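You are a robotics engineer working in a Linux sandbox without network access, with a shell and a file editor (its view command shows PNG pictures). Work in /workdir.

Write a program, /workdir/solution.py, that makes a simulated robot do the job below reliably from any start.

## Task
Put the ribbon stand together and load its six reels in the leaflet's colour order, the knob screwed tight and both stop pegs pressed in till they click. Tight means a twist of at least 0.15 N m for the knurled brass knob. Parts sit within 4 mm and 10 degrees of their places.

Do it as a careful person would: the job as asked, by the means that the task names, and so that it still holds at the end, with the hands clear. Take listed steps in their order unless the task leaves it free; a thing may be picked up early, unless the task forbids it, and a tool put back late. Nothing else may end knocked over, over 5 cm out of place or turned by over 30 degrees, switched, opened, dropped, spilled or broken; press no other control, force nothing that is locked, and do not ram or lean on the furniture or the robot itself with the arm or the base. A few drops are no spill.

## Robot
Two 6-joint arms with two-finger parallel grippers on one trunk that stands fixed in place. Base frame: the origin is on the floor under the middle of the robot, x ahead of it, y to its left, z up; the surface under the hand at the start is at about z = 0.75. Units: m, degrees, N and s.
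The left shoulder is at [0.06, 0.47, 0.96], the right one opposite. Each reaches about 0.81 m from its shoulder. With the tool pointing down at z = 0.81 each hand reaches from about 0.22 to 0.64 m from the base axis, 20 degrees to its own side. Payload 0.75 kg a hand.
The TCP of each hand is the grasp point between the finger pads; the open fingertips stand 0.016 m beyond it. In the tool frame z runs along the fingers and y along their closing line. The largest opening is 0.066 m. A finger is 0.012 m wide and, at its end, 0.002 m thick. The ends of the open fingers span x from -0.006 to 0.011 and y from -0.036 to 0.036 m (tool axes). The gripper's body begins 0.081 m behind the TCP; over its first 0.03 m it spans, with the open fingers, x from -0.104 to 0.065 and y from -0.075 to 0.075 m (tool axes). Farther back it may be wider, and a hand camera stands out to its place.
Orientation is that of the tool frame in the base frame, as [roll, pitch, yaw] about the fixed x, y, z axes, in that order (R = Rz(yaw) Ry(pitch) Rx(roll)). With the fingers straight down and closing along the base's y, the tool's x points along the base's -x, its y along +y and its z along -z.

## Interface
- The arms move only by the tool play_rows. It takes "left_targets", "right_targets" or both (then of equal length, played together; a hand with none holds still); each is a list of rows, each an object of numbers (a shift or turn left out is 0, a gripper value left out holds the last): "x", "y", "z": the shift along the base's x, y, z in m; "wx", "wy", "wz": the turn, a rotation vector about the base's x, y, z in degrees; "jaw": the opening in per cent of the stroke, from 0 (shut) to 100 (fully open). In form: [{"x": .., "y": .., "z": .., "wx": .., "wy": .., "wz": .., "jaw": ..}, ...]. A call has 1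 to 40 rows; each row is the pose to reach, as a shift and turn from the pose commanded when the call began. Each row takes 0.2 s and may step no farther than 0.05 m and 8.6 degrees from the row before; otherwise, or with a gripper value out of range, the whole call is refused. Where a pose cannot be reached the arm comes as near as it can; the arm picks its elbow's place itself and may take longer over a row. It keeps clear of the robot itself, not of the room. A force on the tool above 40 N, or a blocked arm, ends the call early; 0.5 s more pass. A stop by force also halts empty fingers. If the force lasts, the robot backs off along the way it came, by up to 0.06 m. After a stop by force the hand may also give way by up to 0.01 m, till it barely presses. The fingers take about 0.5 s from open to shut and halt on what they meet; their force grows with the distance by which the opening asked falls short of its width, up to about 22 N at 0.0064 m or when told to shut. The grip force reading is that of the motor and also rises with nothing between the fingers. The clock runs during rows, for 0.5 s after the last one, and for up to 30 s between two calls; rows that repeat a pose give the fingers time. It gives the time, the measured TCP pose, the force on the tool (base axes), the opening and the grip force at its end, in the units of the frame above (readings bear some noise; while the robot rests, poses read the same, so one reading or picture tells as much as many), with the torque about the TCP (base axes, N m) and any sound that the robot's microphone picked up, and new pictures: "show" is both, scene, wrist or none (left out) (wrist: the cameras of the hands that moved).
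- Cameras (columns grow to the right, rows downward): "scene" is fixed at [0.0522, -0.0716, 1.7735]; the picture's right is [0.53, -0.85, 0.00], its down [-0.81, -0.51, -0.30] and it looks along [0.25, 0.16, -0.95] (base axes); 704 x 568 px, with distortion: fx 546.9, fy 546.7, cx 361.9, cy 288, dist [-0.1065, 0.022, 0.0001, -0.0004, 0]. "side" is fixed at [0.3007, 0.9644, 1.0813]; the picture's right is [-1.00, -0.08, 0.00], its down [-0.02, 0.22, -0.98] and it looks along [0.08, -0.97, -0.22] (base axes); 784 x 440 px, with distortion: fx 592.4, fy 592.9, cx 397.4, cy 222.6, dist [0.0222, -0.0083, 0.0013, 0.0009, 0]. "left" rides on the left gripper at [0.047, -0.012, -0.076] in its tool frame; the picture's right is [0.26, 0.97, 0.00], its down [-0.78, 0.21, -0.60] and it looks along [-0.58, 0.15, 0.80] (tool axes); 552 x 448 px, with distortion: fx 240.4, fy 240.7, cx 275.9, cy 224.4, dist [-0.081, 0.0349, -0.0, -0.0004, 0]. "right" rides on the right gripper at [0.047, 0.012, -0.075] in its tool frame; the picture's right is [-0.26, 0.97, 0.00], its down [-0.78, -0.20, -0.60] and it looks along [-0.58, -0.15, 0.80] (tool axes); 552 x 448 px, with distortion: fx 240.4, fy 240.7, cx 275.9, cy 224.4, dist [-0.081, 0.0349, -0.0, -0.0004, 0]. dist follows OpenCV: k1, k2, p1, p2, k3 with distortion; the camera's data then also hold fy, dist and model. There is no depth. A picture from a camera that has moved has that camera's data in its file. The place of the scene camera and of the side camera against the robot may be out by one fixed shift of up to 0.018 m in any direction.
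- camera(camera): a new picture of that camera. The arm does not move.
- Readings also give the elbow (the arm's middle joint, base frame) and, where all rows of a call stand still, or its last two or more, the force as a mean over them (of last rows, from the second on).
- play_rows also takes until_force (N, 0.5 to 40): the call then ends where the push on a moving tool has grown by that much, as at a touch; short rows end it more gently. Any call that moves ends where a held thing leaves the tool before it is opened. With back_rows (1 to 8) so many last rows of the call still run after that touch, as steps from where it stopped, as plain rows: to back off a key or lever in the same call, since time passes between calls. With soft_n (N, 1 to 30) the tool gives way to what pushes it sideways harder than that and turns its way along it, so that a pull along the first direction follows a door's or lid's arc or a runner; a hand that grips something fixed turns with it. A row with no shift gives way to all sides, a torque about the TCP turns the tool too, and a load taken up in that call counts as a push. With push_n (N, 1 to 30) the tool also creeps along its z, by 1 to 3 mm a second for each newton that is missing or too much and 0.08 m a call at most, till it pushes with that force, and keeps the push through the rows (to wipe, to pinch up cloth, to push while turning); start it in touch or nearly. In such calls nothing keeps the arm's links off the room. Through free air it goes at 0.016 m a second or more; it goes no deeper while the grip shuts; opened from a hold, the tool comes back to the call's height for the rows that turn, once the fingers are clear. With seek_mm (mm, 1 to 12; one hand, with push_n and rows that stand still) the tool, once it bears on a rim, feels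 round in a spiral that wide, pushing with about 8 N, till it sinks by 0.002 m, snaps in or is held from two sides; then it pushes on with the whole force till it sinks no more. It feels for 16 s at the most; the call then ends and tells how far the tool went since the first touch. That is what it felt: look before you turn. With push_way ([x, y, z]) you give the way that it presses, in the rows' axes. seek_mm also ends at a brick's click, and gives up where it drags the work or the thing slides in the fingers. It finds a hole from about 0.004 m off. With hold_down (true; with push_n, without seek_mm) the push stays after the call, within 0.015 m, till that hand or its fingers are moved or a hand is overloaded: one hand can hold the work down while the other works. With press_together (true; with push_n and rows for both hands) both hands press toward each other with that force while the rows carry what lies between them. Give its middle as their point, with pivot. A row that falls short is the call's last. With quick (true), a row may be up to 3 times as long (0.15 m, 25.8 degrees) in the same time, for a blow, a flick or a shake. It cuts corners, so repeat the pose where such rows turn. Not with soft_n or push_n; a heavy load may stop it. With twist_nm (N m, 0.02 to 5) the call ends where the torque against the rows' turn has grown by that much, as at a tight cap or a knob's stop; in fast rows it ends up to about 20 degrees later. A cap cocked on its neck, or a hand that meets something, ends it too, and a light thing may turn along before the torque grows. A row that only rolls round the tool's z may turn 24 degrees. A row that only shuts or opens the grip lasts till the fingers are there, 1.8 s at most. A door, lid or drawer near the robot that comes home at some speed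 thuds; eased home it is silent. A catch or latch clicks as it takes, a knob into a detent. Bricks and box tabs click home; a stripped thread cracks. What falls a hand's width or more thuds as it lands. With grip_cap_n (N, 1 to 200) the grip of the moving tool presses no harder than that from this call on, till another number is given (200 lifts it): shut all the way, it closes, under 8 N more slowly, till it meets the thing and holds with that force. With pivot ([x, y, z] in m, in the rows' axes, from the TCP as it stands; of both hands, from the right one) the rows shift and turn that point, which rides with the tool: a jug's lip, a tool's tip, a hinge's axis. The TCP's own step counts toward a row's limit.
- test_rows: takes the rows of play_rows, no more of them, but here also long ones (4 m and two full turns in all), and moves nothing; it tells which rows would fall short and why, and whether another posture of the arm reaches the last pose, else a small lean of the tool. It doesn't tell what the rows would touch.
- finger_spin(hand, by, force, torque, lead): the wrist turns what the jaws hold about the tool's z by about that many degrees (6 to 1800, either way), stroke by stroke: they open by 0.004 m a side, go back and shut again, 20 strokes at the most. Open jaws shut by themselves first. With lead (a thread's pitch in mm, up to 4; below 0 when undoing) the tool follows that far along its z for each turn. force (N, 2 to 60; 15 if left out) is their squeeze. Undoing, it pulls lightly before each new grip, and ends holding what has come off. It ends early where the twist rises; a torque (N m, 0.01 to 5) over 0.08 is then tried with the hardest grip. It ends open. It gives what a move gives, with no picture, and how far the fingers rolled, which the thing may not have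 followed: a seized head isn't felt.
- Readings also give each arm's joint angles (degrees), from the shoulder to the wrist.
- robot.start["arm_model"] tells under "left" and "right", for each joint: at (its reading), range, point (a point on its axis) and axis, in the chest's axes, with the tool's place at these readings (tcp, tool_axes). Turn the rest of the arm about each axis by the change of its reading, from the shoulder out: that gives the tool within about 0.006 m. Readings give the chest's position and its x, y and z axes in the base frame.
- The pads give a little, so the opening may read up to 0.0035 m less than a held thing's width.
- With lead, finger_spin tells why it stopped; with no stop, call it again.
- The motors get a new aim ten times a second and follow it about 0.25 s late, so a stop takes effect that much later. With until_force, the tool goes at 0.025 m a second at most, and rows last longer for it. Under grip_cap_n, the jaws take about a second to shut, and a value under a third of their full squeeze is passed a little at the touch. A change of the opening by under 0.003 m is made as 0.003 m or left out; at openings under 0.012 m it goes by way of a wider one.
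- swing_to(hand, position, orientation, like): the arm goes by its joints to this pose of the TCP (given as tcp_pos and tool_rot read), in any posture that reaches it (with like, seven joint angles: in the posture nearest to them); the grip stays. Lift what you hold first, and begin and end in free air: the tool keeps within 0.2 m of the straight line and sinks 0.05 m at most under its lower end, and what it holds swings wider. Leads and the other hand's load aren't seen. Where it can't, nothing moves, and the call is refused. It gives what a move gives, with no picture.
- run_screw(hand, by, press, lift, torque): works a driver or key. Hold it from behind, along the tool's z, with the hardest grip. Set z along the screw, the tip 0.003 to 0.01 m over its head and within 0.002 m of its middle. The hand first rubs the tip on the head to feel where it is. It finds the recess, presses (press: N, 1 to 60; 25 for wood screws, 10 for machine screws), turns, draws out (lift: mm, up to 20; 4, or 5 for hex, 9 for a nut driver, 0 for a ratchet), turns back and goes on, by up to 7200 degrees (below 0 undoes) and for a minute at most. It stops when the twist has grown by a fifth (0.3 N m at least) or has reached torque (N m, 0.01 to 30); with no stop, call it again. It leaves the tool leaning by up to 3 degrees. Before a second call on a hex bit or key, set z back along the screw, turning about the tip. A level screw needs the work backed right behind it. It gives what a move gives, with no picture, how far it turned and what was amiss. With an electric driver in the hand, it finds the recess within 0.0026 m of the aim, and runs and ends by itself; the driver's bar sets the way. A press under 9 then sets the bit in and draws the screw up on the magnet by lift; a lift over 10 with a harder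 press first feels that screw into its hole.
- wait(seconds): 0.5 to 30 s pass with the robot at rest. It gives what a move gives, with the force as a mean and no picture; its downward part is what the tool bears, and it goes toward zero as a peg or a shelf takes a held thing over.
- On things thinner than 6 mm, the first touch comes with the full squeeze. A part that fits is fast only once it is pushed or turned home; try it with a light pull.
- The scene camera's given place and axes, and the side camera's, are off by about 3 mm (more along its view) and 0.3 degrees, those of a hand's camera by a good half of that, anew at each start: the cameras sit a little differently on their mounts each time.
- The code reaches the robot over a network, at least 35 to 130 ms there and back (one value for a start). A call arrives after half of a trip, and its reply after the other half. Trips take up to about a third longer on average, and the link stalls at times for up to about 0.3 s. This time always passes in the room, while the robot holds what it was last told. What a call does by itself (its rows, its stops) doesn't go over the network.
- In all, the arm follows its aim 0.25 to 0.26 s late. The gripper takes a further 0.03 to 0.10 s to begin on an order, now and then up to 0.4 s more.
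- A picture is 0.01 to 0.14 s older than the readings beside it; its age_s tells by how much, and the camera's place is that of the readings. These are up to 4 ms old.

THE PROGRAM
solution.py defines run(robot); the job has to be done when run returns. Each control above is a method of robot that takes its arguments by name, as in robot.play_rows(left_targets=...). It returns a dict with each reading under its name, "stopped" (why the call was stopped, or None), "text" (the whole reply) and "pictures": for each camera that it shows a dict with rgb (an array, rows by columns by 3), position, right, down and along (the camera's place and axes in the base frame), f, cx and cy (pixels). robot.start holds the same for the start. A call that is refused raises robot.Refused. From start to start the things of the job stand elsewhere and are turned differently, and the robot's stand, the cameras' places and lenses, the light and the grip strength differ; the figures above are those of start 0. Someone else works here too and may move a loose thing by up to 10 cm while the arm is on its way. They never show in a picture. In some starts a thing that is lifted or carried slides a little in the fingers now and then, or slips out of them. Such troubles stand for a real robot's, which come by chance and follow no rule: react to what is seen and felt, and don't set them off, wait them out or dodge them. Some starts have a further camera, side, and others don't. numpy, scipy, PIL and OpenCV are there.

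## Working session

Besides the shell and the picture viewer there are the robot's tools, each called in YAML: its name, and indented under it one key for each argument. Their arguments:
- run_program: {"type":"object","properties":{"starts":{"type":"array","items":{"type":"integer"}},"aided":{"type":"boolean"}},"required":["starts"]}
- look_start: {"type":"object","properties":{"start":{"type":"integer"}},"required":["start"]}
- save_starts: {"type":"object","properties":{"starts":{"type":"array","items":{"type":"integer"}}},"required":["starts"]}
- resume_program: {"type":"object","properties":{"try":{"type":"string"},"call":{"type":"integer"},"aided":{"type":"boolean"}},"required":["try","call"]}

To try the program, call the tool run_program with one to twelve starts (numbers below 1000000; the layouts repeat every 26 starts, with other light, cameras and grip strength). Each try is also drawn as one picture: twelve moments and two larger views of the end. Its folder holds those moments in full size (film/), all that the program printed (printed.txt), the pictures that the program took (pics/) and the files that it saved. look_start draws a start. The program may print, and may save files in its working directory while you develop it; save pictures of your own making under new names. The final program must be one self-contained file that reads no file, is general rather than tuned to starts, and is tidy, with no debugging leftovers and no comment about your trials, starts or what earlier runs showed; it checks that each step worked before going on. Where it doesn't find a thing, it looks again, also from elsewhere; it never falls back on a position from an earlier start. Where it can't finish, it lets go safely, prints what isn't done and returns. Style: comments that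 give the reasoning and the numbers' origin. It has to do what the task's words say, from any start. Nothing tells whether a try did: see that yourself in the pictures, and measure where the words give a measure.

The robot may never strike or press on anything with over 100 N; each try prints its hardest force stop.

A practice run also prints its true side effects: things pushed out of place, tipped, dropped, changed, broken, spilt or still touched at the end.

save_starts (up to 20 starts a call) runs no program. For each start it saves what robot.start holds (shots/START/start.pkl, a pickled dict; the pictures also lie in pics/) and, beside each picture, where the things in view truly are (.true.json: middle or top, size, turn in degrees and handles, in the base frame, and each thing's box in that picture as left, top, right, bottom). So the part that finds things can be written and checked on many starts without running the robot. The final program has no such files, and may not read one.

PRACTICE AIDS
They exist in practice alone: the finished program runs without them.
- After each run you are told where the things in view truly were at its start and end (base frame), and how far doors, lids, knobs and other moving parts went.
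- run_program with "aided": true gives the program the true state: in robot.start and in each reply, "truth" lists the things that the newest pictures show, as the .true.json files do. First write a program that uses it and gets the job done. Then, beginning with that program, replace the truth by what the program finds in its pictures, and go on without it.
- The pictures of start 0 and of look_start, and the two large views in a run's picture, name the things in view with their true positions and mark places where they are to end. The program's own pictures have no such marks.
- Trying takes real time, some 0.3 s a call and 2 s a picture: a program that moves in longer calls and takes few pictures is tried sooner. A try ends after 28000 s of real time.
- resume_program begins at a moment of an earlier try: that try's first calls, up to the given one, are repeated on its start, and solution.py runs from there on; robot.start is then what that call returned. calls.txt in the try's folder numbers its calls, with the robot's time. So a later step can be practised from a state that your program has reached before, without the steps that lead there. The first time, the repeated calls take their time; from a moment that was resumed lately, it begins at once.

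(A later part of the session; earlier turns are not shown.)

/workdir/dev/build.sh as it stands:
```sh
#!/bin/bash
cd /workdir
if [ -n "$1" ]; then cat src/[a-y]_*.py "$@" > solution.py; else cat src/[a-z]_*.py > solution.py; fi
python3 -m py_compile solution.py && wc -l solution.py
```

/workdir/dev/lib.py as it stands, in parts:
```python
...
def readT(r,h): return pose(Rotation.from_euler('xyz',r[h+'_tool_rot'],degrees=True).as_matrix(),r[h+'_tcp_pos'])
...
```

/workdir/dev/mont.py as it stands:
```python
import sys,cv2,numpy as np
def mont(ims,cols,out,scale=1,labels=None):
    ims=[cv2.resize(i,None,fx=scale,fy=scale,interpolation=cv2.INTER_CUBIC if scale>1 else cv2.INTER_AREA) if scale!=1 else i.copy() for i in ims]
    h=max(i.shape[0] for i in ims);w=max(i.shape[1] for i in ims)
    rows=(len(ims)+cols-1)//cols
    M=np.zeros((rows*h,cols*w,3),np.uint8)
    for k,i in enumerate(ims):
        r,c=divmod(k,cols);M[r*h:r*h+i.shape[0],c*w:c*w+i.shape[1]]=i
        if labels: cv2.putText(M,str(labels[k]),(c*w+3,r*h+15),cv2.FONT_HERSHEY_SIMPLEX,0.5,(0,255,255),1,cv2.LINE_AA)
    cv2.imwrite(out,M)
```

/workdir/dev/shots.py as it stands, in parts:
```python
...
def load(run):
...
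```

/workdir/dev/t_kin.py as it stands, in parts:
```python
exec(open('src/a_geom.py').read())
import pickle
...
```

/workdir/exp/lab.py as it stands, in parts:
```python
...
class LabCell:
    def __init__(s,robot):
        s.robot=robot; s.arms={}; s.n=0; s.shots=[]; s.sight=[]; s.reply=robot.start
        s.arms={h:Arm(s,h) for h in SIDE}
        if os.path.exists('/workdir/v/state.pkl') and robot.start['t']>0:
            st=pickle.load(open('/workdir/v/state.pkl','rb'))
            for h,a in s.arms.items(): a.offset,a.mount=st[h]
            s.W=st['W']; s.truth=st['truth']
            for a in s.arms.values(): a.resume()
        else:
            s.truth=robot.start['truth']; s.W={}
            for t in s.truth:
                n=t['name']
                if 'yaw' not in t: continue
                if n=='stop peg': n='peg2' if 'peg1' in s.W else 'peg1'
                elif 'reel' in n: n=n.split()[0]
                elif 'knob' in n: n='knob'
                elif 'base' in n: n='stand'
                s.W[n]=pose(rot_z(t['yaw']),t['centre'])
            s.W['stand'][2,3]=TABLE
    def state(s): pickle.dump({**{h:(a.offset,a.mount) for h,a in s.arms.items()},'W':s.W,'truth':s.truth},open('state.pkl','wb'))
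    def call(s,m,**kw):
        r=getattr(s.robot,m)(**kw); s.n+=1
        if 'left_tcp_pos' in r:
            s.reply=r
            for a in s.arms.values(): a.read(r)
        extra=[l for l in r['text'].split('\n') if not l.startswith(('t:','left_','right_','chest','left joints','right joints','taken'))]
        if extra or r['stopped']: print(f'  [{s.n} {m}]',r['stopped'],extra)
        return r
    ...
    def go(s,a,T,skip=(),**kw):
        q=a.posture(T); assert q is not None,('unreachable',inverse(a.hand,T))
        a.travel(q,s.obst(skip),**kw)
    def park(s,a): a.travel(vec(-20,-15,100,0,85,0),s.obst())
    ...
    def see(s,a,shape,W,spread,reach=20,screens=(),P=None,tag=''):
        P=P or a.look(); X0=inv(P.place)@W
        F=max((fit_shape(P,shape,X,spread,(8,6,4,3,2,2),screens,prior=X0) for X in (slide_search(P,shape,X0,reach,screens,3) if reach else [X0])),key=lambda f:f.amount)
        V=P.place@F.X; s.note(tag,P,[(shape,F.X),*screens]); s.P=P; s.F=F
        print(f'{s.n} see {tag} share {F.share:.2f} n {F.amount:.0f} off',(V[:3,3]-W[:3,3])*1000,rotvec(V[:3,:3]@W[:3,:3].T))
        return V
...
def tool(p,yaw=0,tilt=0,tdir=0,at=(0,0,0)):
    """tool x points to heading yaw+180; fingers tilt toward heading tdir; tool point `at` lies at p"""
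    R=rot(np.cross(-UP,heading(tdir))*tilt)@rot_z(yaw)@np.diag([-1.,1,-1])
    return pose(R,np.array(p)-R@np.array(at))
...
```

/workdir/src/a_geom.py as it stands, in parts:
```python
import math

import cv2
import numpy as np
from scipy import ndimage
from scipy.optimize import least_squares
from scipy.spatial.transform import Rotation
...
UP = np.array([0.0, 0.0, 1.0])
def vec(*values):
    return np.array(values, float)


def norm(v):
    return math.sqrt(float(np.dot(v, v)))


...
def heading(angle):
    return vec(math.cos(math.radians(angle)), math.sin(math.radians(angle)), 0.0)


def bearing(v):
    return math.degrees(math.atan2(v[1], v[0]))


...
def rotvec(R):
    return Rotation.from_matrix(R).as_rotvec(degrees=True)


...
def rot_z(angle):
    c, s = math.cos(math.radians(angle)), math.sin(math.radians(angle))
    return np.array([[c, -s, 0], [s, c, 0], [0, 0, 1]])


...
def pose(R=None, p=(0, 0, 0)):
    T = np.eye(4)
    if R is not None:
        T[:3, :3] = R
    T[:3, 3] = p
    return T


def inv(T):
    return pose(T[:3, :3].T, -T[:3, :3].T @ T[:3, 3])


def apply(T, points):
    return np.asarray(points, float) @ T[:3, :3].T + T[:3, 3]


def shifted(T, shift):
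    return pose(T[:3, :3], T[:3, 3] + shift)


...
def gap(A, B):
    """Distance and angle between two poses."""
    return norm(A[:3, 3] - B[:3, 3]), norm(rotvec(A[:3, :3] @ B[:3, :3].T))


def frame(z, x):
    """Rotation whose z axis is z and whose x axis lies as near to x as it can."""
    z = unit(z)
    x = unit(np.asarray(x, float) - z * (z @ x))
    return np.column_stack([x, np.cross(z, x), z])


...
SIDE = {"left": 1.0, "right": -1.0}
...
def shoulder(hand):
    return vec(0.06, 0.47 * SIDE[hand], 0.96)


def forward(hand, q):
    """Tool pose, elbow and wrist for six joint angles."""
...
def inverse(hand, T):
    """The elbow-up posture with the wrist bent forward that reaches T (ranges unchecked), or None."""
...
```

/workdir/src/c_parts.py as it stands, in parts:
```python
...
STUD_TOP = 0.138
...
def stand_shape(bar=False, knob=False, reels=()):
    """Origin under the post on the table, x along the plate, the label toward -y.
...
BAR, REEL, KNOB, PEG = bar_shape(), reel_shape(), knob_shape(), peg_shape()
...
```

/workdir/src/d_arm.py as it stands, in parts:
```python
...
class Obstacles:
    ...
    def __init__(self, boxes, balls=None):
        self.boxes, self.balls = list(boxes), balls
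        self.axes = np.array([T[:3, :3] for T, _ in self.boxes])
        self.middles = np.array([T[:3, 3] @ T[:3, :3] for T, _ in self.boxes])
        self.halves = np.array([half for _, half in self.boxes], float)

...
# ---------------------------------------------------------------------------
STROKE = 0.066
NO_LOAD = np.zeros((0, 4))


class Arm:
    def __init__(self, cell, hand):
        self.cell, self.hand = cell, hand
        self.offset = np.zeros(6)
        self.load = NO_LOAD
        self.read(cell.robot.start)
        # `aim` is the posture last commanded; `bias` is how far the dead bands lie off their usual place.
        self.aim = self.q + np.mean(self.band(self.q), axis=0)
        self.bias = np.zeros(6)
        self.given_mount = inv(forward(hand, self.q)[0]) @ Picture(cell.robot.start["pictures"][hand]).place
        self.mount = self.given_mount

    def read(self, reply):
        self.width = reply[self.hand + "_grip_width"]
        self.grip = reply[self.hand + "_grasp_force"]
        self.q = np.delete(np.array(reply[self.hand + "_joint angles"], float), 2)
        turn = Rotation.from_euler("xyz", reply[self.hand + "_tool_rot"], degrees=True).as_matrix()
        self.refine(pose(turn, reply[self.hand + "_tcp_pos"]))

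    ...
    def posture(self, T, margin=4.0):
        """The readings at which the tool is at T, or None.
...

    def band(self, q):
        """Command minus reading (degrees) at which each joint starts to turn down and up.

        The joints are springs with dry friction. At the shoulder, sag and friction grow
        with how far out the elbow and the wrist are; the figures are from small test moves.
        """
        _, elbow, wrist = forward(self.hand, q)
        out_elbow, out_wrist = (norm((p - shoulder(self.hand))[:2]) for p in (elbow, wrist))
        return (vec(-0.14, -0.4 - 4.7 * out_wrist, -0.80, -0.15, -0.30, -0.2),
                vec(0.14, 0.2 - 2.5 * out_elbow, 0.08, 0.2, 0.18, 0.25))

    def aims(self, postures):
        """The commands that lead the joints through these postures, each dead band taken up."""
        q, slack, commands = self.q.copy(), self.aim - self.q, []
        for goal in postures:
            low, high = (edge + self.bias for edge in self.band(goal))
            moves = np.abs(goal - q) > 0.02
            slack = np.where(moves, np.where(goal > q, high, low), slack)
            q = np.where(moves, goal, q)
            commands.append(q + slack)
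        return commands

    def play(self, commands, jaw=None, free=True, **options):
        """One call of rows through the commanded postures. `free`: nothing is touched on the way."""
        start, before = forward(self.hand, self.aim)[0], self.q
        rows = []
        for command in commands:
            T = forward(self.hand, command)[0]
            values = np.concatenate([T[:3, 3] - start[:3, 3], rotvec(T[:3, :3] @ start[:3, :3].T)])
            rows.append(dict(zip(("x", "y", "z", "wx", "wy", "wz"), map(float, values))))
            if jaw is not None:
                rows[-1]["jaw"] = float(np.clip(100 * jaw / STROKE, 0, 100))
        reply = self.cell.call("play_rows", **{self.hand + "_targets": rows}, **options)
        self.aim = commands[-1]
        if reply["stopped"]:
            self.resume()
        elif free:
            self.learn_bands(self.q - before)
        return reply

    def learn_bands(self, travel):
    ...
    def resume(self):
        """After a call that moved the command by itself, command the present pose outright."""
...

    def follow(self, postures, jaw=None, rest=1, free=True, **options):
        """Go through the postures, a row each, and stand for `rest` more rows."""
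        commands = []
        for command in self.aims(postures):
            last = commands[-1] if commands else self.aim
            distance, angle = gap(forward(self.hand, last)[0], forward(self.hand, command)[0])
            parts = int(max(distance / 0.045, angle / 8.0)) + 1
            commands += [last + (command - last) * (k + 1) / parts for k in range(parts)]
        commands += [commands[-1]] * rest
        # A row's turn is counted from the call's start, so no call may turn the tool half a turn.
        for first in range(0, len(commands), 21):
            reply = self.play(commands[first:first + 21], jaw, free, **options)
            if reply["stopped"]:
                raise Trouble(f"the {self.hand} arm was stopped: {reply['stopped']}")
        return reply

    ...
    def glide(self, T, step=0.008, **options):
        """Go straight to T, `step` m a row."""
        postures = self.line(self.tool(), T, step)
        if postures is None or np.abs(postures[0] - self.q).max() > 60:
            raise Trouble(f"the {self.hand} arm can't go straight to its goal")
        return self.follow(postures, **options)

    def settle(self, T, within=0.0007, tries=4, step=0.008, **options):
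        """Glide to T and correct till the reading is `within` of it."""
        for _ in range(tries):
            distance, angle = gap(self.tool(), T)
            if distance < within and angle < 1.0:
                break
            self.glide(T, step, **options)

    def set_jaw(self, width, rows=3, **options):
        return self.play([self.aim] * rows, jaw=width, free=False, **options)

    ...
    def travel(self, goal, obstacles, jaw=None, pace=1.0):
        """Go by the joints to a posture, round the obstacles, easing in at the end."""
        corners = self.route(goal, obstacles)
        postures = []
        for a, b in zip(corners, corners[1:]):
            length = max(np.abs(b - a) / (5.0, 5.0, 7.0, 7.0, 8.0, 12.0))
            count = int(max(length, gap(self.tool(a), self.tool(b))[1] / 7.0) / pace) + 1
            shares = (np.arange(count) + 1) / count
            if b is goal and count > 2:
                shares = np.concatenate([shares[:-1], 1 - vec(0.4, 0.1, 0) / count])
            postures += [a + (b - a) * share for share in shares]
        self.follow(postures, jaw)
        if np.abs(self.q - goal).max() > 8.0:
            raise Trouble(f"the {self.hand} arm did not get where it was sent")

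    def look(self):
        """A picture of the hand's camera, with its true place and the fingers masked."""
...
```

```bash
cd /workdir; cat > dev/a_tmp.py <<'E'
from lib import *
run='007_start2'
log=pickle.load(open(f'runs/{run}/log.pkl','rb'))
np.set_printoptions(precision=2)
f=lambda a:' '.join(f'{v:5.2f}' for v in a)
for h in SIDE:
  for tag,r in log:
    if tag in('small','small-','wait'):
        q=np.delete(np.array(r[h+'_joint angles'],float),2); T=readT(r,h); F=forward(h,q)[0]
        C=forward(h,r['qcmd'][h])[0]
        print(f'{tag:6}',f(r['qcmd'][h]-q),'|',f((T-F)[:3,3]*1000),'|',f(rotvec(T[:3,:3]@F[:3,:3].T)),'| pos-cmd',f((T-C)[:3,3]*1000), r[h+'_joint angles'][2])
print(r['text'])
E
python3 dev/a_tmp.py
```

```text
small   0.05 -0.15 -0.85  0.45  0.25  0.05 |  0.49  0.16  0.27 |  0.01 -0.12  0.09 | pos-cmd -0.54  3.04 -6.34 0.0
small   0.10 -0.30 -0.60  0.30  0.00  0.10 |  0.34  0.31 -0.22 |  0.05 -0.07  0.06 | pos-cmd -0.53  3.01 -6.82 0.0
small   0.05 -0.25 -0.65  0.45  0.15  0.05 |  0.01  0.06  0.30 |  0.04  0.01  0.05 | pos-cmd -0.61  2.69 -6.10 0.0
small   0.20 -0.10 -0.80  0.20  0.30  0.20 | -0.16 -0.11  0.27 | -0.06  0.03  0.09 | pos-cmd -0.49  3.06 -5.38 0.0
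small   0.05 -0.15 -0.85  0.35  0.35 -0.15 | -0.39 -0.33  0.19 | -0.05  0.04  0.01 | pos-cmd -1.26  2.13 -6.27 0.0
small   0.10 -0.30 -0.60  0.10  0.00 -0.10 |  0.16  0.64 -0.28 |  0.07  0.04  0.10 | pos-cmd -1.02  2.80 -6.75 0.0
small   0.05 -0.15 -0.75  0.25  0.05 -0.15 |  0.42  0.10  0.09 | -0.05 -0.05  0.10 | pos-cmd -1.17  2.56 -5.94 0.0
small   0.10 -0.10 -0.80  0.40  0.20 -0.20 | -0.22 -0.12  0.22 | -0.03 -0.11  0.01 | pos-cmd -1.02  3.02 -5.63 0.0
small   0.15 -0.35 -0.65  0.15 -0.05  0.05 |  0.26 -0.09  0.67 | -0.07 -0.09  0.06 | pos-cmd -0.86  2.77 -6.61 0.0
small   0.00 -0.20 -0.80  0.30  0.10  0.20 |  0.37  0.28  0.47 | -0.07 -0.09  0.16 | pos-cmd -1.39  2.53 -6.30 0.0
small   0.15 -0.35 -0.55  0.15 -0.15  0.25 | -0.04 -0.35  0.16 | -0.04 -0.04  0.05 | pos-cmd -1.11  2.47 -6.59 0.0
small   0.10 -0.30 -0.60  0.30  0.00  0.20 |  0.09  0.17  0.29 |  0.02 -0.00  0.06 | pos-cmd -0.73  2.92 -6.29 0.0
small   0.15 -0.45 -0.35  0.25 -0.25  0.15 | -0.33 -0.19  0.25 | -0.07 -0.02  0.06 | pos-cmd -0.84  2.66 -6.38 0.0
small   0.00 -0.30 -0.50  0.40 -0.10  0.10 |  0.12  0.46 -0.15 | -0.01  0.02  0.17 | pos-cmd -1.05  2.70 -6.27 0.0
wait    0.00 -0.40 -0.50  0.30 -0.10  0.10 |  0.26  0.46  0.71 |  0.02 -0.12  0.06 | pos-cmd -1.05  2.40 -6.27 0.0
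wait    0.00 -0.40 -0.40  0.30 -0.10  0.10 |  0.23 -0.14  0.01 | -0.01  0.01  0.04 | pos-cmd -0.75  1.60 -6.37 0.0
small- -0.05 -2.65 -0.05 -0.35 -0.35  0.15 |  0.27  0.00 -0.27 |  0.00  0.00  0.12 | pos-cmd -0.68 -1.36 -25.23 0.0
small- -0.10 -2.70 -0.10 -0.40 -0.20  0.10 | -0.14  0.16 -0.19 |  0.07 -0.02  0.04 | pos-cmd -1.07 -1.88 -25.76 0.0
small- -0.05 -2.85  0.05 -0.45 -0.35  0.15 | -0.02 -0.22  0.05 | -0.01 -0.06  0.07 | pos-cmd -0.66 -2.11 -26.10 0.0
small-  0.00 -2.70 -0.10 -0.50 -0.30  0.20 |  0.03 -0.32  0.27 | -0.05 -0.01 -0.03 | pos-cmd -0.83 -1.73 -25.34 0.0
small- -0.15 -2.65 -0.05 -0.05 -0.25  0.15 |  0.27  0.43 -0.19 |  0.00 -0.03  0.10 | pos-cmd -0.30 -1.06 -25.18 0.0
small- -0.10 -2.80  0.00 -0.20 -0.40  0.10 |  0.21  0.04  0.32 | -0.06 -0.10  0.10 | pos-cmd -0.56 -1.40 -25.82 0.0
small- -0.15 -2.85  0.15 -0.25 -0.45  0.05 | -0.17 -0.02  0.15 | -0.04  0.02  0.02 | pos-cmd -0.81 -2.23 -25.56 0.0
small-  0.00 -3.00  0.30 -0.40 -0.60  0.20 | -0.33 -0.14  0.45 | -0.05 -0.05  0.03 | pos-cmd -0.35 -1.67 -25.80 0.0
small- -0.15 -2.65 -0.05  0.05 -0.25  0.15 | -0.18 -0.05  0.17 |  0.03  0.02  0.04 | pos-cmd -0.49 -1.31 -24.84 0.0
small- -0.20 -2.80  0.10 -0.10 -0.40  0.10 |  0.18  0.34  0.27 | -0.04 -0.05  0.03 | pos-cmd -0.42 -1.85 -25.28 0.0
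small- -0.35 -2.75  0.15  0.05 -0.35 -0.15 |  0.16  0.25 -0.24 |  0.01  0.02  0.03 | pos-cmd -0.54 -2.89 -25.03 0.0
small   0.05 -0.25 -0.95  0.45  0.15  0.25 |  0.20  0.07  0.88 |  0.12 -0.02  0.02 | pos-cmd -1.44 -3.14 -7.34 0.0
small   0.10 -0.20 -1.00  0.00  0.20  0.30 |  0.29  0.14  0.34 |  0.12 -0.08  0.00 | pos-cmd -1.83 -2.21 -7.42 0.0
small   0.15 -0.05 -1.05  0.05  0.35  0.45 |  0.02 -0.30 -0.13 | -0.02 -0.04 -0.09 | pos-cmd -1.51 -3.09 -6.70 0.0
small   0.00 -0.30 -0.80  0.20  0.10  0.20 |  0.22 -0.65  0.08 | -0.01  0.00 -0.05 | pos-cmd -1.69 -2.56 -7.58 0.0
small   0.15 -0.15 -0.95  0.25  0.25  0.25 | -0.12  0.46  0.12 | -0.02 -0.03 -0.02 | pos-cmd -1.26 -2.83 -6.97 0.0
small   0.10  0.00 -1.10  0.30  0.40  0.30 |  0.19 -0.04 -0.24 | -0.03 -0.07 -0.09 | pos-cmd -1.22 -3.20 -6.75 0.0
small   0.15 -0.45 -0.65  0.15 -0.05  0.25 |  0.33 -0.22  0.48 |  0.07 -0.08 -0.09 | pos-cmd -0.77 -3.06 -7.74 0.0
small   0.10 -0.40 -0.70  0.30  0.10  0.20 |  0.13 -0.26  0.11 |  0.00 -0.04 -0.00 | pos-cmd -0.72 -3.02 -7.93 0.0
small   0.05 -0.25 -0.85 -0.05  0.15  0.25 |  0.31 -0.12  0.17 |  0.10 -0.06 -0.15 | pos-cmd -1.76 -1.77 -7.11 0.0
small   0.20 -0.20 -1.00  0.00  0.30  0.40 |  0.35 -0.02  0.53 |  0.02 -0.11 -0.04 | pos-cmd -0.89 -3.03 -7.10 0.0
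small   0.05 -0.45 -0.55  0.15 -0.05  0.15 | -0.02 -0.08  0.52 |  0.03 -0.07 -0.03 | pos-cmd -1.31 -1.97 -7.09 0.0
small   0.00 -0.30 -0.60  0.30  0.00  0.20 |  0.33 -0.13 -0.11 | -0.02 -0.00 -0.16 | pos-cmd -1.03 -2.12 -6.69 0.0
small   0.15 -0.15 -0.75 -0.05  0.15  0.25 |  0.06  0.27 -0.14 |  0.07 -0.03  0.01 | pos-cmd -1.14 -1.96 -5.88 0.0
small   0.20 -0.30 -0.70  0.00  0.00  0.20 | -0.26  0.27  0.09 |  0.04  0.01 -0.03 | pos-cmd -1.35 -2.60 -6.87 0.0
wait    0.10 -0.30 -0.70  0.00  0.00  0.20 |  0.29 -0.08  0.19 |  0.04  0.01 -0.03 | pos-cmd -1.35 -2.20 -6.77 0.0
wait    0.10 -0.40 -0.50  0.00 -0.10  0.20 | -0.09  0.06  0.10 |  0.04  0.01 -0.05 | pos-cmd -1.35 -1.80 -6.67 0.0
small- -0.15 -2.75  0.25 -0.15 -0.65 -0.25 |  0.38 -0.08  0.18 |  0.02 -0.04 -0.13 | pos-cmd -0.58  1.66 -24.23 0.0
small- -0.20 -2.50 -0.10 -0.10 -0.20 -0.30 |  0.05  0.03 -0.01 |  0.04 -0.02 -0.02 | pos-cmd -0.97  1.98 -23.86 0.0
small- -0.25 -2.65 -0.05  0.15 -0.25 -0.25 |  0.15 -0.18  0.48 |  0.08  0.04 -0.15 | pos-cmd -0.66  1.51 -24.60 0.0
small- -0.20 -2.80  0.10  0.00 -0.40 -0.30 |  0.12  0.11  0.58 |  0.06 -0.07 -0.07 | pos-cmd -0.53  1.93 -25.04 0.0
small- -0.25 -2.75  0.05  0.05 -0.05 -0.35 | -0.21  0.28  0.29 |  0.09 -0.05  0.02 | pos-cmd -0.10  2.76 -24.88 0.0
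small- -0.20 -2.70  0.10 -0.10 -0.20 -0.30 | -0.12  0.29 -0.25 | -0.01  0.04 -0.00 | pos-cmd -0.26  2.70 -24.72 0.0
small- -0.25 -2.85  0.15  0.05 -0.35 -0.25 |  0.25 -0.16  0.48 |  0.08 -0.00 -0.11 | pos-cmd -0.11  2.13 -25.26 0.0
small- -0.20 -2.90  0.30 -0.10 -0.50 -0.30 |  0.17 -0.34 -0.14 |  0.01 -0.02 -0.03 | pos-cmd -0.05  2.07 -25.50 0.0
small- -0.15 -2.45 -0.15 -0.15 -0.15 -0.25 |  0.11  0.05 -0.23 | -0.02 -0.02 -0.03 | pos-cmd -0.59  1.81 -23.84 0.0
small- -0.30 -2.60  0.00  0.00 -0.30 -0.40 | -0.11 -0.49 -0.22 | -0.01 -0.02 -0.05 | pos-cmd -1.12  2.15 -24.48 0.0
small- -0.25 -2.75  0.05 -0.05 -0.45 -0.35 | -0.08  0.19  0.73 |  0.07 -0.07 -0.09 | pos-cmd -1.14  2.49 -24.73 0.0
taken
```

```bash
cd /workdir; cat > exp/e6.py <<'E'
def job(c,L,R):
    f=lambda a:' '.join(f'{v:5.2f}' for v in a)
    c.park(R); a=L; rng=np.random.default_rng(0)
    T=tool((0.38,0.15,0.93),-30); c.go(a,T); q0=a.aim.copy()
    def rep(tag):
        print(tag,f(a.aim-a.q),'|',f((a.tool()-forward('left',a.aim)[0])[:3,3]*1000),c.reply['t'])
    def swing(q):
        T=forward('left',q)[0]; a.aim=q
        c.call("swing_to", hand='left', position=[float(v) for v in T[:3, 3]],orientation=[float(v) for v in Rotation.from_matrix(T[:3, :3]).as_euler("xyz", degrees=True)],like=[float(v) for v in np.insert(q, 2, 0.0)])
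    d=vec(1,1,-1,1,1,1)
    swing(q0-3*d); swing(q0)
    for k in range(1,11): swing(q0+0.15*k*d); rep('swing')
    back=vec(0.8,3.2,-1.8,1.2,1.2,1.2)
    for k in range(10):
        goal=inverse('left',shifted(forward('left',q0)[0],rng.normal(0,0.0007,3)))
        a.play([goal-back,goal-back,goal,goal],free=False); rep('stroke')
    for k in range(3): a.play([a.aim]*2,free=False); rep('hold')
    for k in range(8):
        goal=inverse('left',shifted(forward('left',q0)[0],rng.normal(0,0.0007,3)))
        a.play([goal-back,goal-back,goal-0.15*back,goal,goal],free=False); rep('eased')
    for k in range(8):
        a.play([inverse('left',shifted(forward('left',a.aim)[0],(0,0,-0.002)))],free=False); rep('down')
E
dev/build.sh exp/lab.py exp/e6.py
```

```text
939 solution.py
```

run_program:
  starts: [14]
  aided: true

```text
start 14: the program ran to its end; ended at 50 s after 43 calls; force stops 0; side effects: none; picture: runs/009_start14/film.png
truly, at the start (base frame, m): ribbon stand base middle [0.413, 0.027, 0.82], turned -88.0 degrees; cross bar middle [0.23, 0.034, 0.758], turned -104.0 degrees; purple ribbon reel middle [0.305, 0.281, 0.762], turned 25.0 degrees; blue ribbon reel middle [0.445, 0.207, 0.762], turned -152.0 degrees; green ribbon reel middle [0.23, -0.153, 0.762], turned -104.0 degrees; yellow ribbon reel middle [0.466, 0.378, 0.762], turned 157.0 degrees; pink ribbon reel middle [0.367, -0.175, 0.762], turned -165.0 degrees; red ribbon reel middle [0.347, -0.263, 0.762], turned -92.0 degrees; knurled brass knob middle [0.253, 0.41, 0.758], turned 137.0 degrees; stop peg middle [0.293, -0.182, 0.756], turned 142.0 degrees; stop peg middle [0.436, -0.111, 0.756], turned -9.0 degrees; peg block middle [0.3, -0.025, 0.758], turned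 -90.0 degrees; ribbon stand leaflet middle [0.616, -0.042, 0.883], turned -96.0 degrees; spacer strip middle [0.32, -0.4, 0.754], turned -88.0 degrees; purple album page middle [0.495, -0.39, 0.77], turned -89.0 degrees; spacer strip middle [0.32, -0.453, 0.754], turned -91.0 degrees
truly, at the end (base frame, m): ribbon stand base middle [0.381, 0.071, 0.82], turned -87.0 degrees; cross bar middle [0.23, 0.034, 0.758], turned -104.0 degrees; purple ribbon reel middle [0.305, 0.281, 0.762], turned 25.0 degrees; blue ribbon reel middle [0.445, 0.207, 0.762], turned -152.0 degrees; green ribbon reel middle [0.23, -0.153, 0.762], turned -104.0 degrees; yellow ribbon reel middle [0.466, 0.378, 0.762], turned 157.0 degrees; pink ribbon reel middle [0.367, -0.175, 0.762], turned -165.0 degrees; red ribbon reel middle [0.347, -0.263, 0.762], turned -92.0 degrees; knurled brass knob middle [0.253, 0.41, 0.758], turned 137.0 degrees; stop peg middle [0.293, -0.182, 0.756], turned 142.0 degrees; stop peg middle [0.436, -0.111, 0.756], turned -9.0 degrees; peg block middle [0.3, -0.025, 0.758], turned -90.0 degrees; ribbon stand leaflet middle [0.616, -0.042, 0.883], turned -96.0 degrees; spacer strip middle [0.32, -0.559, 0.754], turned -92.0 degrees; spacer strip middle [0.32, -0.506, 0.754], turned -89.0 degrees; white album page middle [0.495, -0.545, 0.77], turned -92.0 degrees
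-1.17  3.21 -6.13 9.4
swing  0.09 -0.29 -0.68  0.40  0.12  0.40 | -0.78  3.71 -5.70 10.2
swing  0.15 -0.32 -0.73  0.16  0.14  0.17 | -1.17  3.60 -6.17 10.9
swing  0.10 -0.25 -0.74  0.31  0.23  0.13 | -0.86  3.48 -5.64 11.7
swing  0.17 -0.33 -0.75  0.14  0.14  0.18 | -1.15  3.77 -6.31 12.4
swing  0.09 -0.23 -0.76  0.19  0.23  0.33 | -1.23  3.24 -5.58 13.1
swing  0.14 -0.24 -0.90  0.04  0.30  0.17 | -1.60  3.52 -6.36 13.9
swing  0.19 -0.24 -0.80  0.16  0.26  0.03 | -0.77  3.79 -5.83 14.6
swing  0.23 -0.30 -0.85 -0.01  0.19  0.15 | -1.33  3.96 -6.51 15.3
stroke  0.10 -0.24 -0.71  0.22  0.20 -0.06 | -1.04  3.21 -5.44 16.7
stroke  0.13 -0.41 -0.72  0.16  0.19  0.09 | -1.13  3.39 -6.85 18.0
stroke -0.08 -0.28 -0.76  0.27  0.07 -0.26 | -2.47  2.85 -6.00 19.4
stroke  0.25  0.11 -1.42  0.19  0.46  0.49 | -2.07  5.75 -6.22 20.7
stroke  0.12 -0.08 -1.17  0.22  0.51  0.25 | -1.83  4.17 -6.52 22.0
stroke -0.00  0.25 -1.59  0.19  0.49  0.04 | -3.94  4.80 -5.97 23.4
stroke  0.14 -0.21 -0.89 -0.01  0.30  0.25 | -1.74  3.29 -6.10 24.7
stroke  0.15 -0.14 -1.14  0.24  0.22  0.28 | -2.21  4.98 -6.84 26.1
stroke  0.20 -0.21 -0.86 -0.03  0.18  0.41 | -1.69  3.75 -5.97 27.4
stroke  0.03 -0.43 -0.57  0.19  0.15  0.07 | -1.21  2.44 -6.25 28.7
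hold  0.02 -0.46 -0.49  0.19  0.10  0.06 | -1.11  2.24 -6.05 29.7
hold  0.00 -0.43 -0.51  0.22  0.19  0.03 | -1.01  2.04 -5.95 30.6
hold -0.01 -0.44 -0.49  0.22  0.18  0.03 | -1.01  1.94 -5.95 31.7
eased  0.02 -0.68 -0.18  0.39 -0.03  0.01 |  0.05  2.06 -6.28 33.2
eased  0.16 -0.43 -0.61  0.06  0.12  0.14 | -1.03  3.07 -6.44 34.8
eased  0.33 -0.50 -0.60  0.07  0.18  0.41 |  0.10  3.91 -6.94 36.3
eased  0.20 -0.33 -0.86  0.22  0.45  0.13 | -0.50  3.70 -6.95 37.9
eased  0.02 -0.52 -0.45  0.40  0.08 -0.10 | -0.60  2.67 -6.38 39.4
eased  0.20 -0.22 -0.81  0.02  0.33  0.19 | -1.03  3.30 -5.76 40.9
eased  0.28 -0.32 -0.86 -0.01  0.39  0.38 | -0.72  3.80 -6.84 42.5
eased  0.22 -0.19 -0.89  0.09  0.26  0.19 | -1.21  4.02 -5.95 44.0
down  0.10 -0.24 -0.59  0.06 -0.09  0.08 | -1.71  3.12 -4.85 44.7
down  0.08 -0.40 -0.27  0.16 -0.26  0.02 | -1.01  2.62 -4.55 45.5
down  0.09 -0.35 -0.19  0.14 -0.10  0.05 | -0.21  1.92 -3.65 46.2
down  0.13 -0.38  0.07  0.07 -0.19  0.11 |  0.49  1.32 -2.65 47.0
down  0.07 -0.40  0.31  0.12 -0.22  0.03 |  1.09  0.32 -1.65 47.7
down  0.06 -0.38  0.27  0.12 -0.20  0.01 |  0.89  0.32 -1.65 48.4
down  0.06 -0.30  0.14  0.12 -0.16  0.01 |  0.59  0.62 -1.65 49.2
down  0.05 -0.34  0.25  0.05 -0.10  0.03 |  0.89 -0.08 -1.45 49.9
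```

```bash
cd /workdir; python3 - <<'E'
import re
s=open('src/d_arm.py').read()
a=s.index('    def band(self, q):'); b=s.index('    def follow(self, postures')
s=s[:a]+'''    def band(self, q):
        """Command minus reading (degrees) at which each joint starts to turn down and up.

        The joints are springs with dry friction. At the shoulder, sag and friction grow
        with how far out the elbow and the wrist are; the figures are from small test moves.
        """
        _, elbow, wrist = forward(self.hand, q)
        out_elbow, out_wrist = (norm((p - shoulder(self.hand))[:2]) for p in (elbow, wrist))
        return self.bias + np.array([(-0.14, -0.4 - 4.7 * out_wrist, -0.78, -0.18, -0.28, -0.2),
                                     (0.14, 0.15 - 2.4 * out_elbow, 0.18, 0.22, 0.20, 0.22)])

    def aims(self, postures):
        """The commands that lead the joints through these postures, each dead band taken up."""
        q, slack, commands = self.q.copy(), self.aim - self.q, []
        for goal in postures:
            low, high = self.band(goal)
            moves = np.abs(goal - q) > 0.1
            slack = np.clip(np.where(moves, np.where(goal > q, high, low), slack), low, high)
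            q = np.where(moves, goal, q)
            commands.append(q + slack)
        return commands

    def play(self, commands, jaw=None, **options):
        """One call of rows through the commanded postures."""
        start = forward(self.hand, self.aim)[0]
        rows = []
        for command in commands:
            T = forward(self.hand, command)[0]
            values = np.concatenate([T[:3, 3] - start[:3, 3], rotvec(T[:3, :3] @ start[:3, :3].T)])
            rows.append(dict(zip(("x", "y", "z", "wx", "wy", "wz"), map(float, values))))
            if jaw is not None:
                rows[-1]["jaw"] = float(np.clip(100 * jaw / STROKE, 0, 100))
        reply = self.cell.call("play_rows", **{self.hand + "_targets": rows}, **options)
        self.aim = commands[-1]
        if reply["stopped"]:
            self.relax()
        return reply

    def swing(self, command):
        """Command a posture outright. Rows leave each joint some 0.2 degrees off its aim, this 0.05."""
        T = forward(self.hand, command)[0]
        angles = Rotation.from_matrix(T[:3, :3]).as_euler("xyz", degrees=True)
        try:
            reply = self.cell.call("swing_to", hand=self.hand, position=T[:3, 3].tolist(),
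                                   orientation=angles.tolist(), like=np.insert(command, 2, 0.0).tolist())
        except self.cell.robot.Refused:
            return self.play([command] * 2)
        self.aim = command
        return reply

    def relax(self):
        """Command the present posture, so that the arm bears on nothing."""
        self.swing(self.q + self.band(self.q).mean(0))

    def nudge(self, miss, turn, tip, weights):
        """One small step in free air that moves tool point `tip` by `miss` and turns the tool by `turn`.

        Each joint that moves brings its own error, more so when it reverses across its dead
        band, so the step is made with the set of joints that promises the least error.
        """
        now, before = self.tool(), self.q
        probes = [self.tool(before + 0.01 * d) for d in np.eye(6)]
        J = weights @ np.array([np.concatenate([apply(P, tip) - apply(now, tip), rotvec(P[:3, :3] @ now[:3, :3].T)])
                                for P in probes]).T / 0.01
        wanted = weights @ np.concatenate([miss, turn])
        low, high = self.band(before)
        slack = self.aim - before

        def step_with(used):
            step = np.zeros(6)
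            step[used] = np.linalg.solve(J[:, used].T @ J[:, used] + 0.05 * np.eye(len(used)), J[:, used].T @ wanted)
            doubt = np.where(step == 0, 0.0, 0.05 + 0.1 * np.abs(np.where(step > 0, high, low) - slack))
            return norm(J @ step - wanted) ** 2 + ((J * doubt) ** 2).sum(), step

        step = min((step_with(list(used)) for count in range(1, 7) for used in combinations(range(6), count)),
                   key=lambda choice: choice[0])[1]
        edge = np.where(step > 0, high, low)
        self.swing(np.where(step == 0, self.aim, before + step + edge))
        # What a joint falls short of its step shows where that edge of its dead band truly lies.
        stuck = (self.q - before) * np.sign(step) < 0.04
        surprise = np.where(step == 0, 0.0, self.aim - self.q - edge + 0.08 * np.sign(step) * stuck)
        self.bias[(step > 0).astype(int), np.arange(6)] += 0.7 * np.clip(surprise, -0.6, 0.6)
        self.bias = np.clip(self.bias, -0.8, 0.8)

'''+s[b:]
s=s.replace('''        # `aim` is the posture last commanded; `bias` is how far the dead bands lie off their usual place.
        self.aim = self.q + np.mean(self.band(self.q), axis=0)
        self.bias = np.zeros(6)
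''','''        # `aim` is the posture last commanded; `bias` is how far the dead bands' edges lie off their usual place.
        self.bias = np.zeros((2, 6))
        self.aim = self.q + self.band(self.q).mean(0)
''')
s=s.replace("def follow(self, postures, jaw=None, rest=1, free=True, **options):","def follow(self, postures, jaw=None, rest=1, **options):")
s=s.replace("self.play(commands[first:first + 21], jaw, free, **options)","self.play(commands[first:first + 21], jaw, **options)")
s=s.replace("jaw=width, free=False, **options","jaw=width, **options")
a=s.index('    def settle(self'); b=s.index('    def set_jaw')
s=s[:a]+'''    def settle(self, T, tip=GRIP, way=UP, within=0.0005, along=0.001, tries=7):
        """Bring the tool to T: its point `tip` to `within` across `way` and to `along` along it."""
        if gap(self.tool(), T)[0] > 0.02 or gap(self.tool(), T)[1] > 6.0:
            self.glide(T)
        axes = frame(way, np.roll(way, 1) + (0.1, 0.2, 0.4)).T
        weights = block_diag(axes / vec(within, within, along)[:, None], np.eye(3) / 1.2)
        for attempt in range(tries + 1):
            now = self.tool()
            miss, turn = apply(T, tip) - apply(now, tip), rotvec(T[:3, :3] @ now[:3, :3].T)
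            error = weights @ np.concatenate([miss, turn])
            if max(norm(error[:2]), abs(error[2]), norm(error[3:])) < 1.0:
                return True
            if attempt < tries:
                self.nudge(miss, turn, tip, weights)
        return False

'''+s[b:]
s=s.replace("STROKE = 0.066\n","STROKE = 0.066\nGRIP = vec(0.004, 0.0, 0.012)     # the middle of the pads' ends, in tool axes\n")
s=s.replace('''        self.follow(postures, jaw)
        if np.abs''','''        self.bias *= 0.5
        self.follow(postures, jaw)
        if np.abs''')
open('src/d_arm.py','w').write(s)
s=open('src/a_geom.py').read()
s=s.replace("import math\n","import math\nfrom itertools import combinations\n").replace("from scipy.optimize","from scipy.linalg import block_diag\nfrom scipy.optimize")
open('src/a_geom.py','w').write(s)
s=open('exp/lab.py').read()
s=s.replace("a.resume()","a.relax()")
open('exp/lab.py','w').write(s)
E
cat > exp/e7.py <<'E'
def st(c,a,T,**kw):
    n=c.n; ok=a.settle(T,**kw); print(f'   settle {ok} in {c.n-n}',(a.tool()-T)[:3,3]*1000,round(gap(a.tool(),T)[1],2))
def job(c,L,R):
    S=c.W['stand']; sh=stand_shape(True)
    L.glide(shifted(L.tool(),(0,0,0.04)),jaw=0.066)
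    ends=S[:3,3]+(0,0,0.12)
    # from the side, low
    for tilt,td in ((85,-35),):
        T=tool(ends-0.05*heading(td)+(0,0,0.01),td,tilt,td); T=T@pose(rot_z(180)); 
        for TT in (T,T@pose(rot_z(180))):
            if L.posture(TT) is not None: print('side',L.posture(TT)); c.go(L,TT); c.see(L,sh,S,vec(1.5,1.5,3,.01,.01,.005),15,tag='side'); break
    K=c.W['knob']; K=pose(None,K[:3,3]); at=(0.001,0,0.010)
    out=bearing(K[:3,3]-shoulder('left'))
    c.go(L,tool(K[:3,3]+(0,0,0.04),out,at=at),jaw=0.045)
    for h in (0.02,0.0):
        K=c.see(L,KNOB,K,vec(1,1,.1,.01,.01,.002),tag='knob'); st(c,L,tool(K[:3,3]+(0,0,h),out,at=at))
    K=c.see(L,KNOB,K,vec(1,1,.1,.01,.01,.002),tag='knob'); print('before',(inv(L.tool())@K)[:3,3]*1000)
    L.set_jaw(0,4); print('w',L.width,L.grip); H=inv(L.tool())@K
    L.glide(shifted(L.tool(),(0,0,0.04)))
    K=c.see(L,KNOB,L.tool()@H,vec(2,2,.1,.003,.003,.002),tag='held'); H=inv(L.tool())@K; print('H',H[:3,3]*1000,rotvec(H[:3,:3]))
    L.glide(shifted(L.tool(),(0,0,0.14)),0.02)
    yaw=bearing(S[:3,3]-shoulder('left'))
    goal=lambda h:tool(apply(S,(0,0,STUD_TOP+0.008+h)),yaw,at=H[:3,3])
    c.go(L,goal(0.025),skip=['knob'])
    for h in (0.010,0.004,0.003):
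        P=L.look(); K=c.see(L,KNOB,L.tool()@H,vec(2,2,.1,.002,.002,.002),0,P=P,tag='held'); H=inv(L.tool())@K
        S=c.see(L,sh,S,vec(1.5,1.5,3,.01,.01,.005),10,[(KNOB,c.F.X)],P,tag='stand'); print('  rel',(inv(S)@K)[:3,3]*1000,'H',H[:3,3]*1000)
        st(c,L,goal(h),tip=H[:3,3],within=0.0004)
    for h in (0.0,-0.003,-0.007):
        L.swing(L.aims([L.posture(goal(h))])[0]); print(c.n,'lag',(L.tool()-goal(h))[:3,3]*1000,c.reply['left_ft_force'])
        P=L.look(); K=c.see(L,KNOB,L.tool()@H,vec(2,2,.1,.002,.002,.002),0,P=P,tag='held')
        S2=c.see(L,sh,S,vec(1.5,1.5,3,.01,.01,.005),10,[(KNOB,c.F.X)],P,tag='stand'); print('  rel',(inv(S2)@K)[:3,3]*1000)
    c.W['stand']=S
    print(L.q); r=c.call('finger_spin',hand='left',by=720,lead=1.0); print(r['text']); print(L.q)
    P=L.look(); K=c.see(L,KNOB,K,vec(2,2,.1,.002,.002,.004),0,P=P,tag='held')
    S2=c.see(L,sh,S,vec(1.5,1.5,3,.01,.01,.005),10,[(KNOB,c.F.X)],P,tag='stand'); print('  rel',(inv(S2)@K)[:3,3]*1000)
E
cp runs/008_start14/state.pkl v/state.pkl; dev/build.sh exp/lab.py exp/e7.py
```

```text
989 solution.py
```

resume_program:
  try: "008_start14"
  call: 67
  aided: true

```text
start 14: the program crashed; ended at 90 s after 0 calls; force stops 0; side effects: none; picture: runs/010_start14/film.png
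truly, at the start (base frame, m): ribbon stand base middle [0.413, 0.027, 0.82], turned -88.0 degrees; cross bar middle [0.23, 0.034, 0.758], turned -104.0 degrees; purple ribbon reel middle [0.305, 0.281, 0.762], turned 25.0 degrees; blue ribbon reel middle [0.445, 0.207, 0.762], turned -152.0 degrees; green ribbon reel middle [0.23, -0.153, 0.762], turned -104.0 degrees; yellow ribbon reel middle [0.466, 0.378, 0.762], turned 157.0 degrees; pink ribbon reel middle [0.367, -0.175, 0.762], turned -165.0 degrees; red ribbon reel middle [0.347, -0.263, 0.762], turned -92.0 degrees; knurled brass knob middle [0.253, 0.41, 0.758], turned 137.0 degrees; stop peg middle [0.293, -0.182, 0.756], turned 142.0 degrees; stop peg middle [0.436, -0.111, 0.756], turned -9.0 degrees; peg block middle [0.3, -0.025, 0.758], turned -90.0 degrees; ribbon stand leaflet middle [0.616, -0.042, 0.883], turned -96.0 degrees; spacer strip middle [0.32, -0.4, 0.754], turned -88.0 degrees; purple album page middle [0.495, -0.39, 0.77], turned -89.0 degrees; spacer strip middle [0.32, -0.453, 0.754], turned -91.0 degrees
truly, at the end (base frame, m): ribbon stand base middle [0.413, 0.027, 0.82], turned -88.0 degrees; cross bar middle [0.414, 0.028, 0.873], turned -88.0 degrees; purple ribbon reel middle [0.305, 0.281, 0.762], turned 25.0 degrees; blue ribbon reel middle [0.445, 0.207, 0.762], turned -152.0 degrees; green ribbon reel middle [0.23, -0.153, 0.762], turned -104.0 degrees; yellow ribbon reel middle [0.466, 0.378, 0.762], turned 157.0 degrees; pink ribbon reel middle [0.367, -0.175, 0.762], turned -165.0 degrees; red ribbon reel middle [0.347, -0.263, 0.762], turned -92.0 degrees; knurled brass knob middle [0.253, 0.41, 0.758], turned 137.0 degrees; stop peg middle [0.293, -0.182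, 0.756], turned 142.0 degrees; stop peg middle [0.436, -0.111, 0.756], turned -9.0 degrees; peg block middle [0.3, -0.025, 0.758], turned -90.0 degrees; ribbon stand leaflet middle [0.616, -0.042, 0.883], turned -96.0 degrees; spacer strip middle [0.32, -0.559, 0.754], turned -92.0 degrees; spacer strip middle [0.32, -0.506, 0.754], turned -89.0 degrees; album back board middle [0.32, -0.7, 0.788], turned -90.0 degrees
Traceback (most recent call last):
  File "solution.py", line 951, in run
    c=LabCell(robot)
  File "solution.py", line 882, in __init__
    s.arms={h:Arm(s,h) for h in SIDE}
              ~~~^^^^^
  File "solution.py", line 629, in __init__
    self.given_mount = inv(forward(hand, self.q)[0]) @ Picture(cell.robot.start["pictures"][hand]).place
                                                               ~~~~~~~~~~~~~~~~~~~~~~~~~~~~^^^^^^
KeyError: 'right'
```

```bash
cd /workdir; python3 - <<'E'
s=open('src/d_arm.py').read()
s=s.replace("def __init__(self, cell, hand):","def __init__(self, cell, hand, start):").replace("self.read(cell.robot.start)","self.read(start)").replace('cell.robot.start["pictures"]','start["pictures"]')
open('src/d_arm.py','w').write(s)
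s=open('exp/lab.py').read()
s=s.replace("""        s.arms={h:Arm(s,h) for h in SIDE}
        if os.path.exists('/workdir/v/state.pkl') and robot.start['t']>0:""","""        start=robot.start; resumed=start.get('t',1)>0
        if resumed: start=robot.wait(seconds=0.5); start['pictures']={h:robot.camera(camera=h)['pictures'][h] for h in SIDE}
        s.arms={h:Arm(s,h,start) for h in SIDE}
        if resumed:""")
open('exp/lab.py','w').write(s)
E
dev/build.sh exp/lab.py exp/e7.py
```

```text
991 solution.py
```

resume_program:
  try: "008_start14"
  call: 67
  aided: true

```text
start 14: the program crashed; ended at 93 s after 5 calls; force stops 0; side effects: none; picture: runs/011_start14/film.png
truly, at the start (base frame, m): ribbon stand base middle [0.413, 0.027, 0.82], turned -88.0 degrees; cross bar middle [0.23, 0.034, 0.758], turned -104.0 degrees; purple ribbon reel middle [0.305, 0.281, 0.762], turned 25.0 degrees; blue ribbon reel middle [0.445, 0.207, 0.762], turned -152.0 degrees; green ribbon reel middle [0.23, -0.153, 0.762], turned -104.0 degrees; yellow ribbon reel middle [0.466, 0.378, 0.762], turned 157.0 degrees; pink ribbon reel middle [0.367, -0.175, 0.762], turned -165.0 degrees; red ribbon reel middle [0.347, -0.263, 0.762], turned -92.0 degrees; knurled brass knob middle [0.253, 0.41, 0.758], turned 137.0 degrees; stop peg middle [0.293, -0.182, 0.756], turned 142.0 degrees; stop peg middle [0.436, -0.111, 0.756], turned -9.0 degrees; peg block middle [0.3, -0.025, 0.758], turned -90.0 degrees; ribbon stand leaflet middle [0.616, -0.042, 0.883], turned -96.0 degrees; spacer strip middle [0.32, -0.4, 0.754], turned -88.0 degrees; purple album page middle [0.495, -0.39, 0.77], turned -89.0 degrees; spacer strip middle [0.32, -0.453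, 0.754], turned -91.0 degrees
truly, at the end (base frame, m): ribbon stand base middle [0.413, 0.027, 0.82], turned -88.0 degrees; cross bar middle [0.414, 0.028, 0.873], turned -88.0 degrees; purple ribbon reel middle [0.305, 0.281, 0.762], turned 25.0 degrees; blue ribbon reel middle [0.445, 0.207, 0.762], turned -152.0 degrees; green ribbon reel middle [0.23, -0.153, 0.762], turned -104.0 degrees; yellow ribbon reel middle [0.466, 0.378, 0.762], turned 157.0 degrees; pink ribbon reel middle [0.367, -0.175, 0.762], turned -165.0 degrees; red ribbon reel middle [0.347, -0.263, 0.762], turned -92.0 degrees; knurled brass knob middle [0.253, 0.41, 0.758], turned 137.0 degrees; stop peg middle [0.293, -0.182, 0.756], turned 142.0 degrees; stop peg middle [0.436, -0.111, 0.756], turned -9.0 degrees; peg block middle [0.3, -0.025, 0.758], turned -90.0 degrees; ribbon stand leaflet middle [0.616, -0.042, 0.883], turned -96.0 degrees; spacer strip middle [0.32, -0.559, 0.754], turned -92.0 degrees; spacer strip middle [0.32, -0.506, 0.754], turned -89.0 degrees; album back board middle [0.32, -0.7, 0.788], turned -90.0 degrees
Traceback (most recent call last):
  File "solution.py", line 954, in run
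    try: job(c,c.arms['left'],c.arms['right'])
         ~~~^^^^^^^^^^^^^^^^^^^^^^^^^^^^^^^^^^
  File "solution.py", line 960, in job
    L.glide(shifted(L.tool(),(0,0,0.04)),jaw=0.066)
    ~~~~~~~^^^^^^^^^^^^^^^^^^^^^^^^^^^^^^^^^^^^^^^^
  File "solution.py", line 782, in glide
    raise Trouble(f"the {self.hand} arm can't go straight to its goal")
<run_path>.Trouble: the left arm can't go straight to its goal
```

```bash
cd /workdir; python3 - <<'E'
s=open('exp/e7.py').read()
s=s.replace("L.glide(shifted(L.tool(),(0,0,0.04)),jaw=0.066)","L.glide(shifted(L.tool(),(-0.03,0.04,0.02)),jaw=0.066)")
s=s.replace("c.go(L,goal(0.025),skip=['knob'])","c.go(L,goal(0.02),skip=['knob'])")
s=s.replace("S=c.W['stand']; sh","S=c.W['stand']; c.W['cross bar']=S@pose(None,(0,0,0.122)); sh")
open('exp/e7.py','w').write(s)
E
dev/build.sh exp/lab.py exp/e7.py
```

```text
991 solution.py
```

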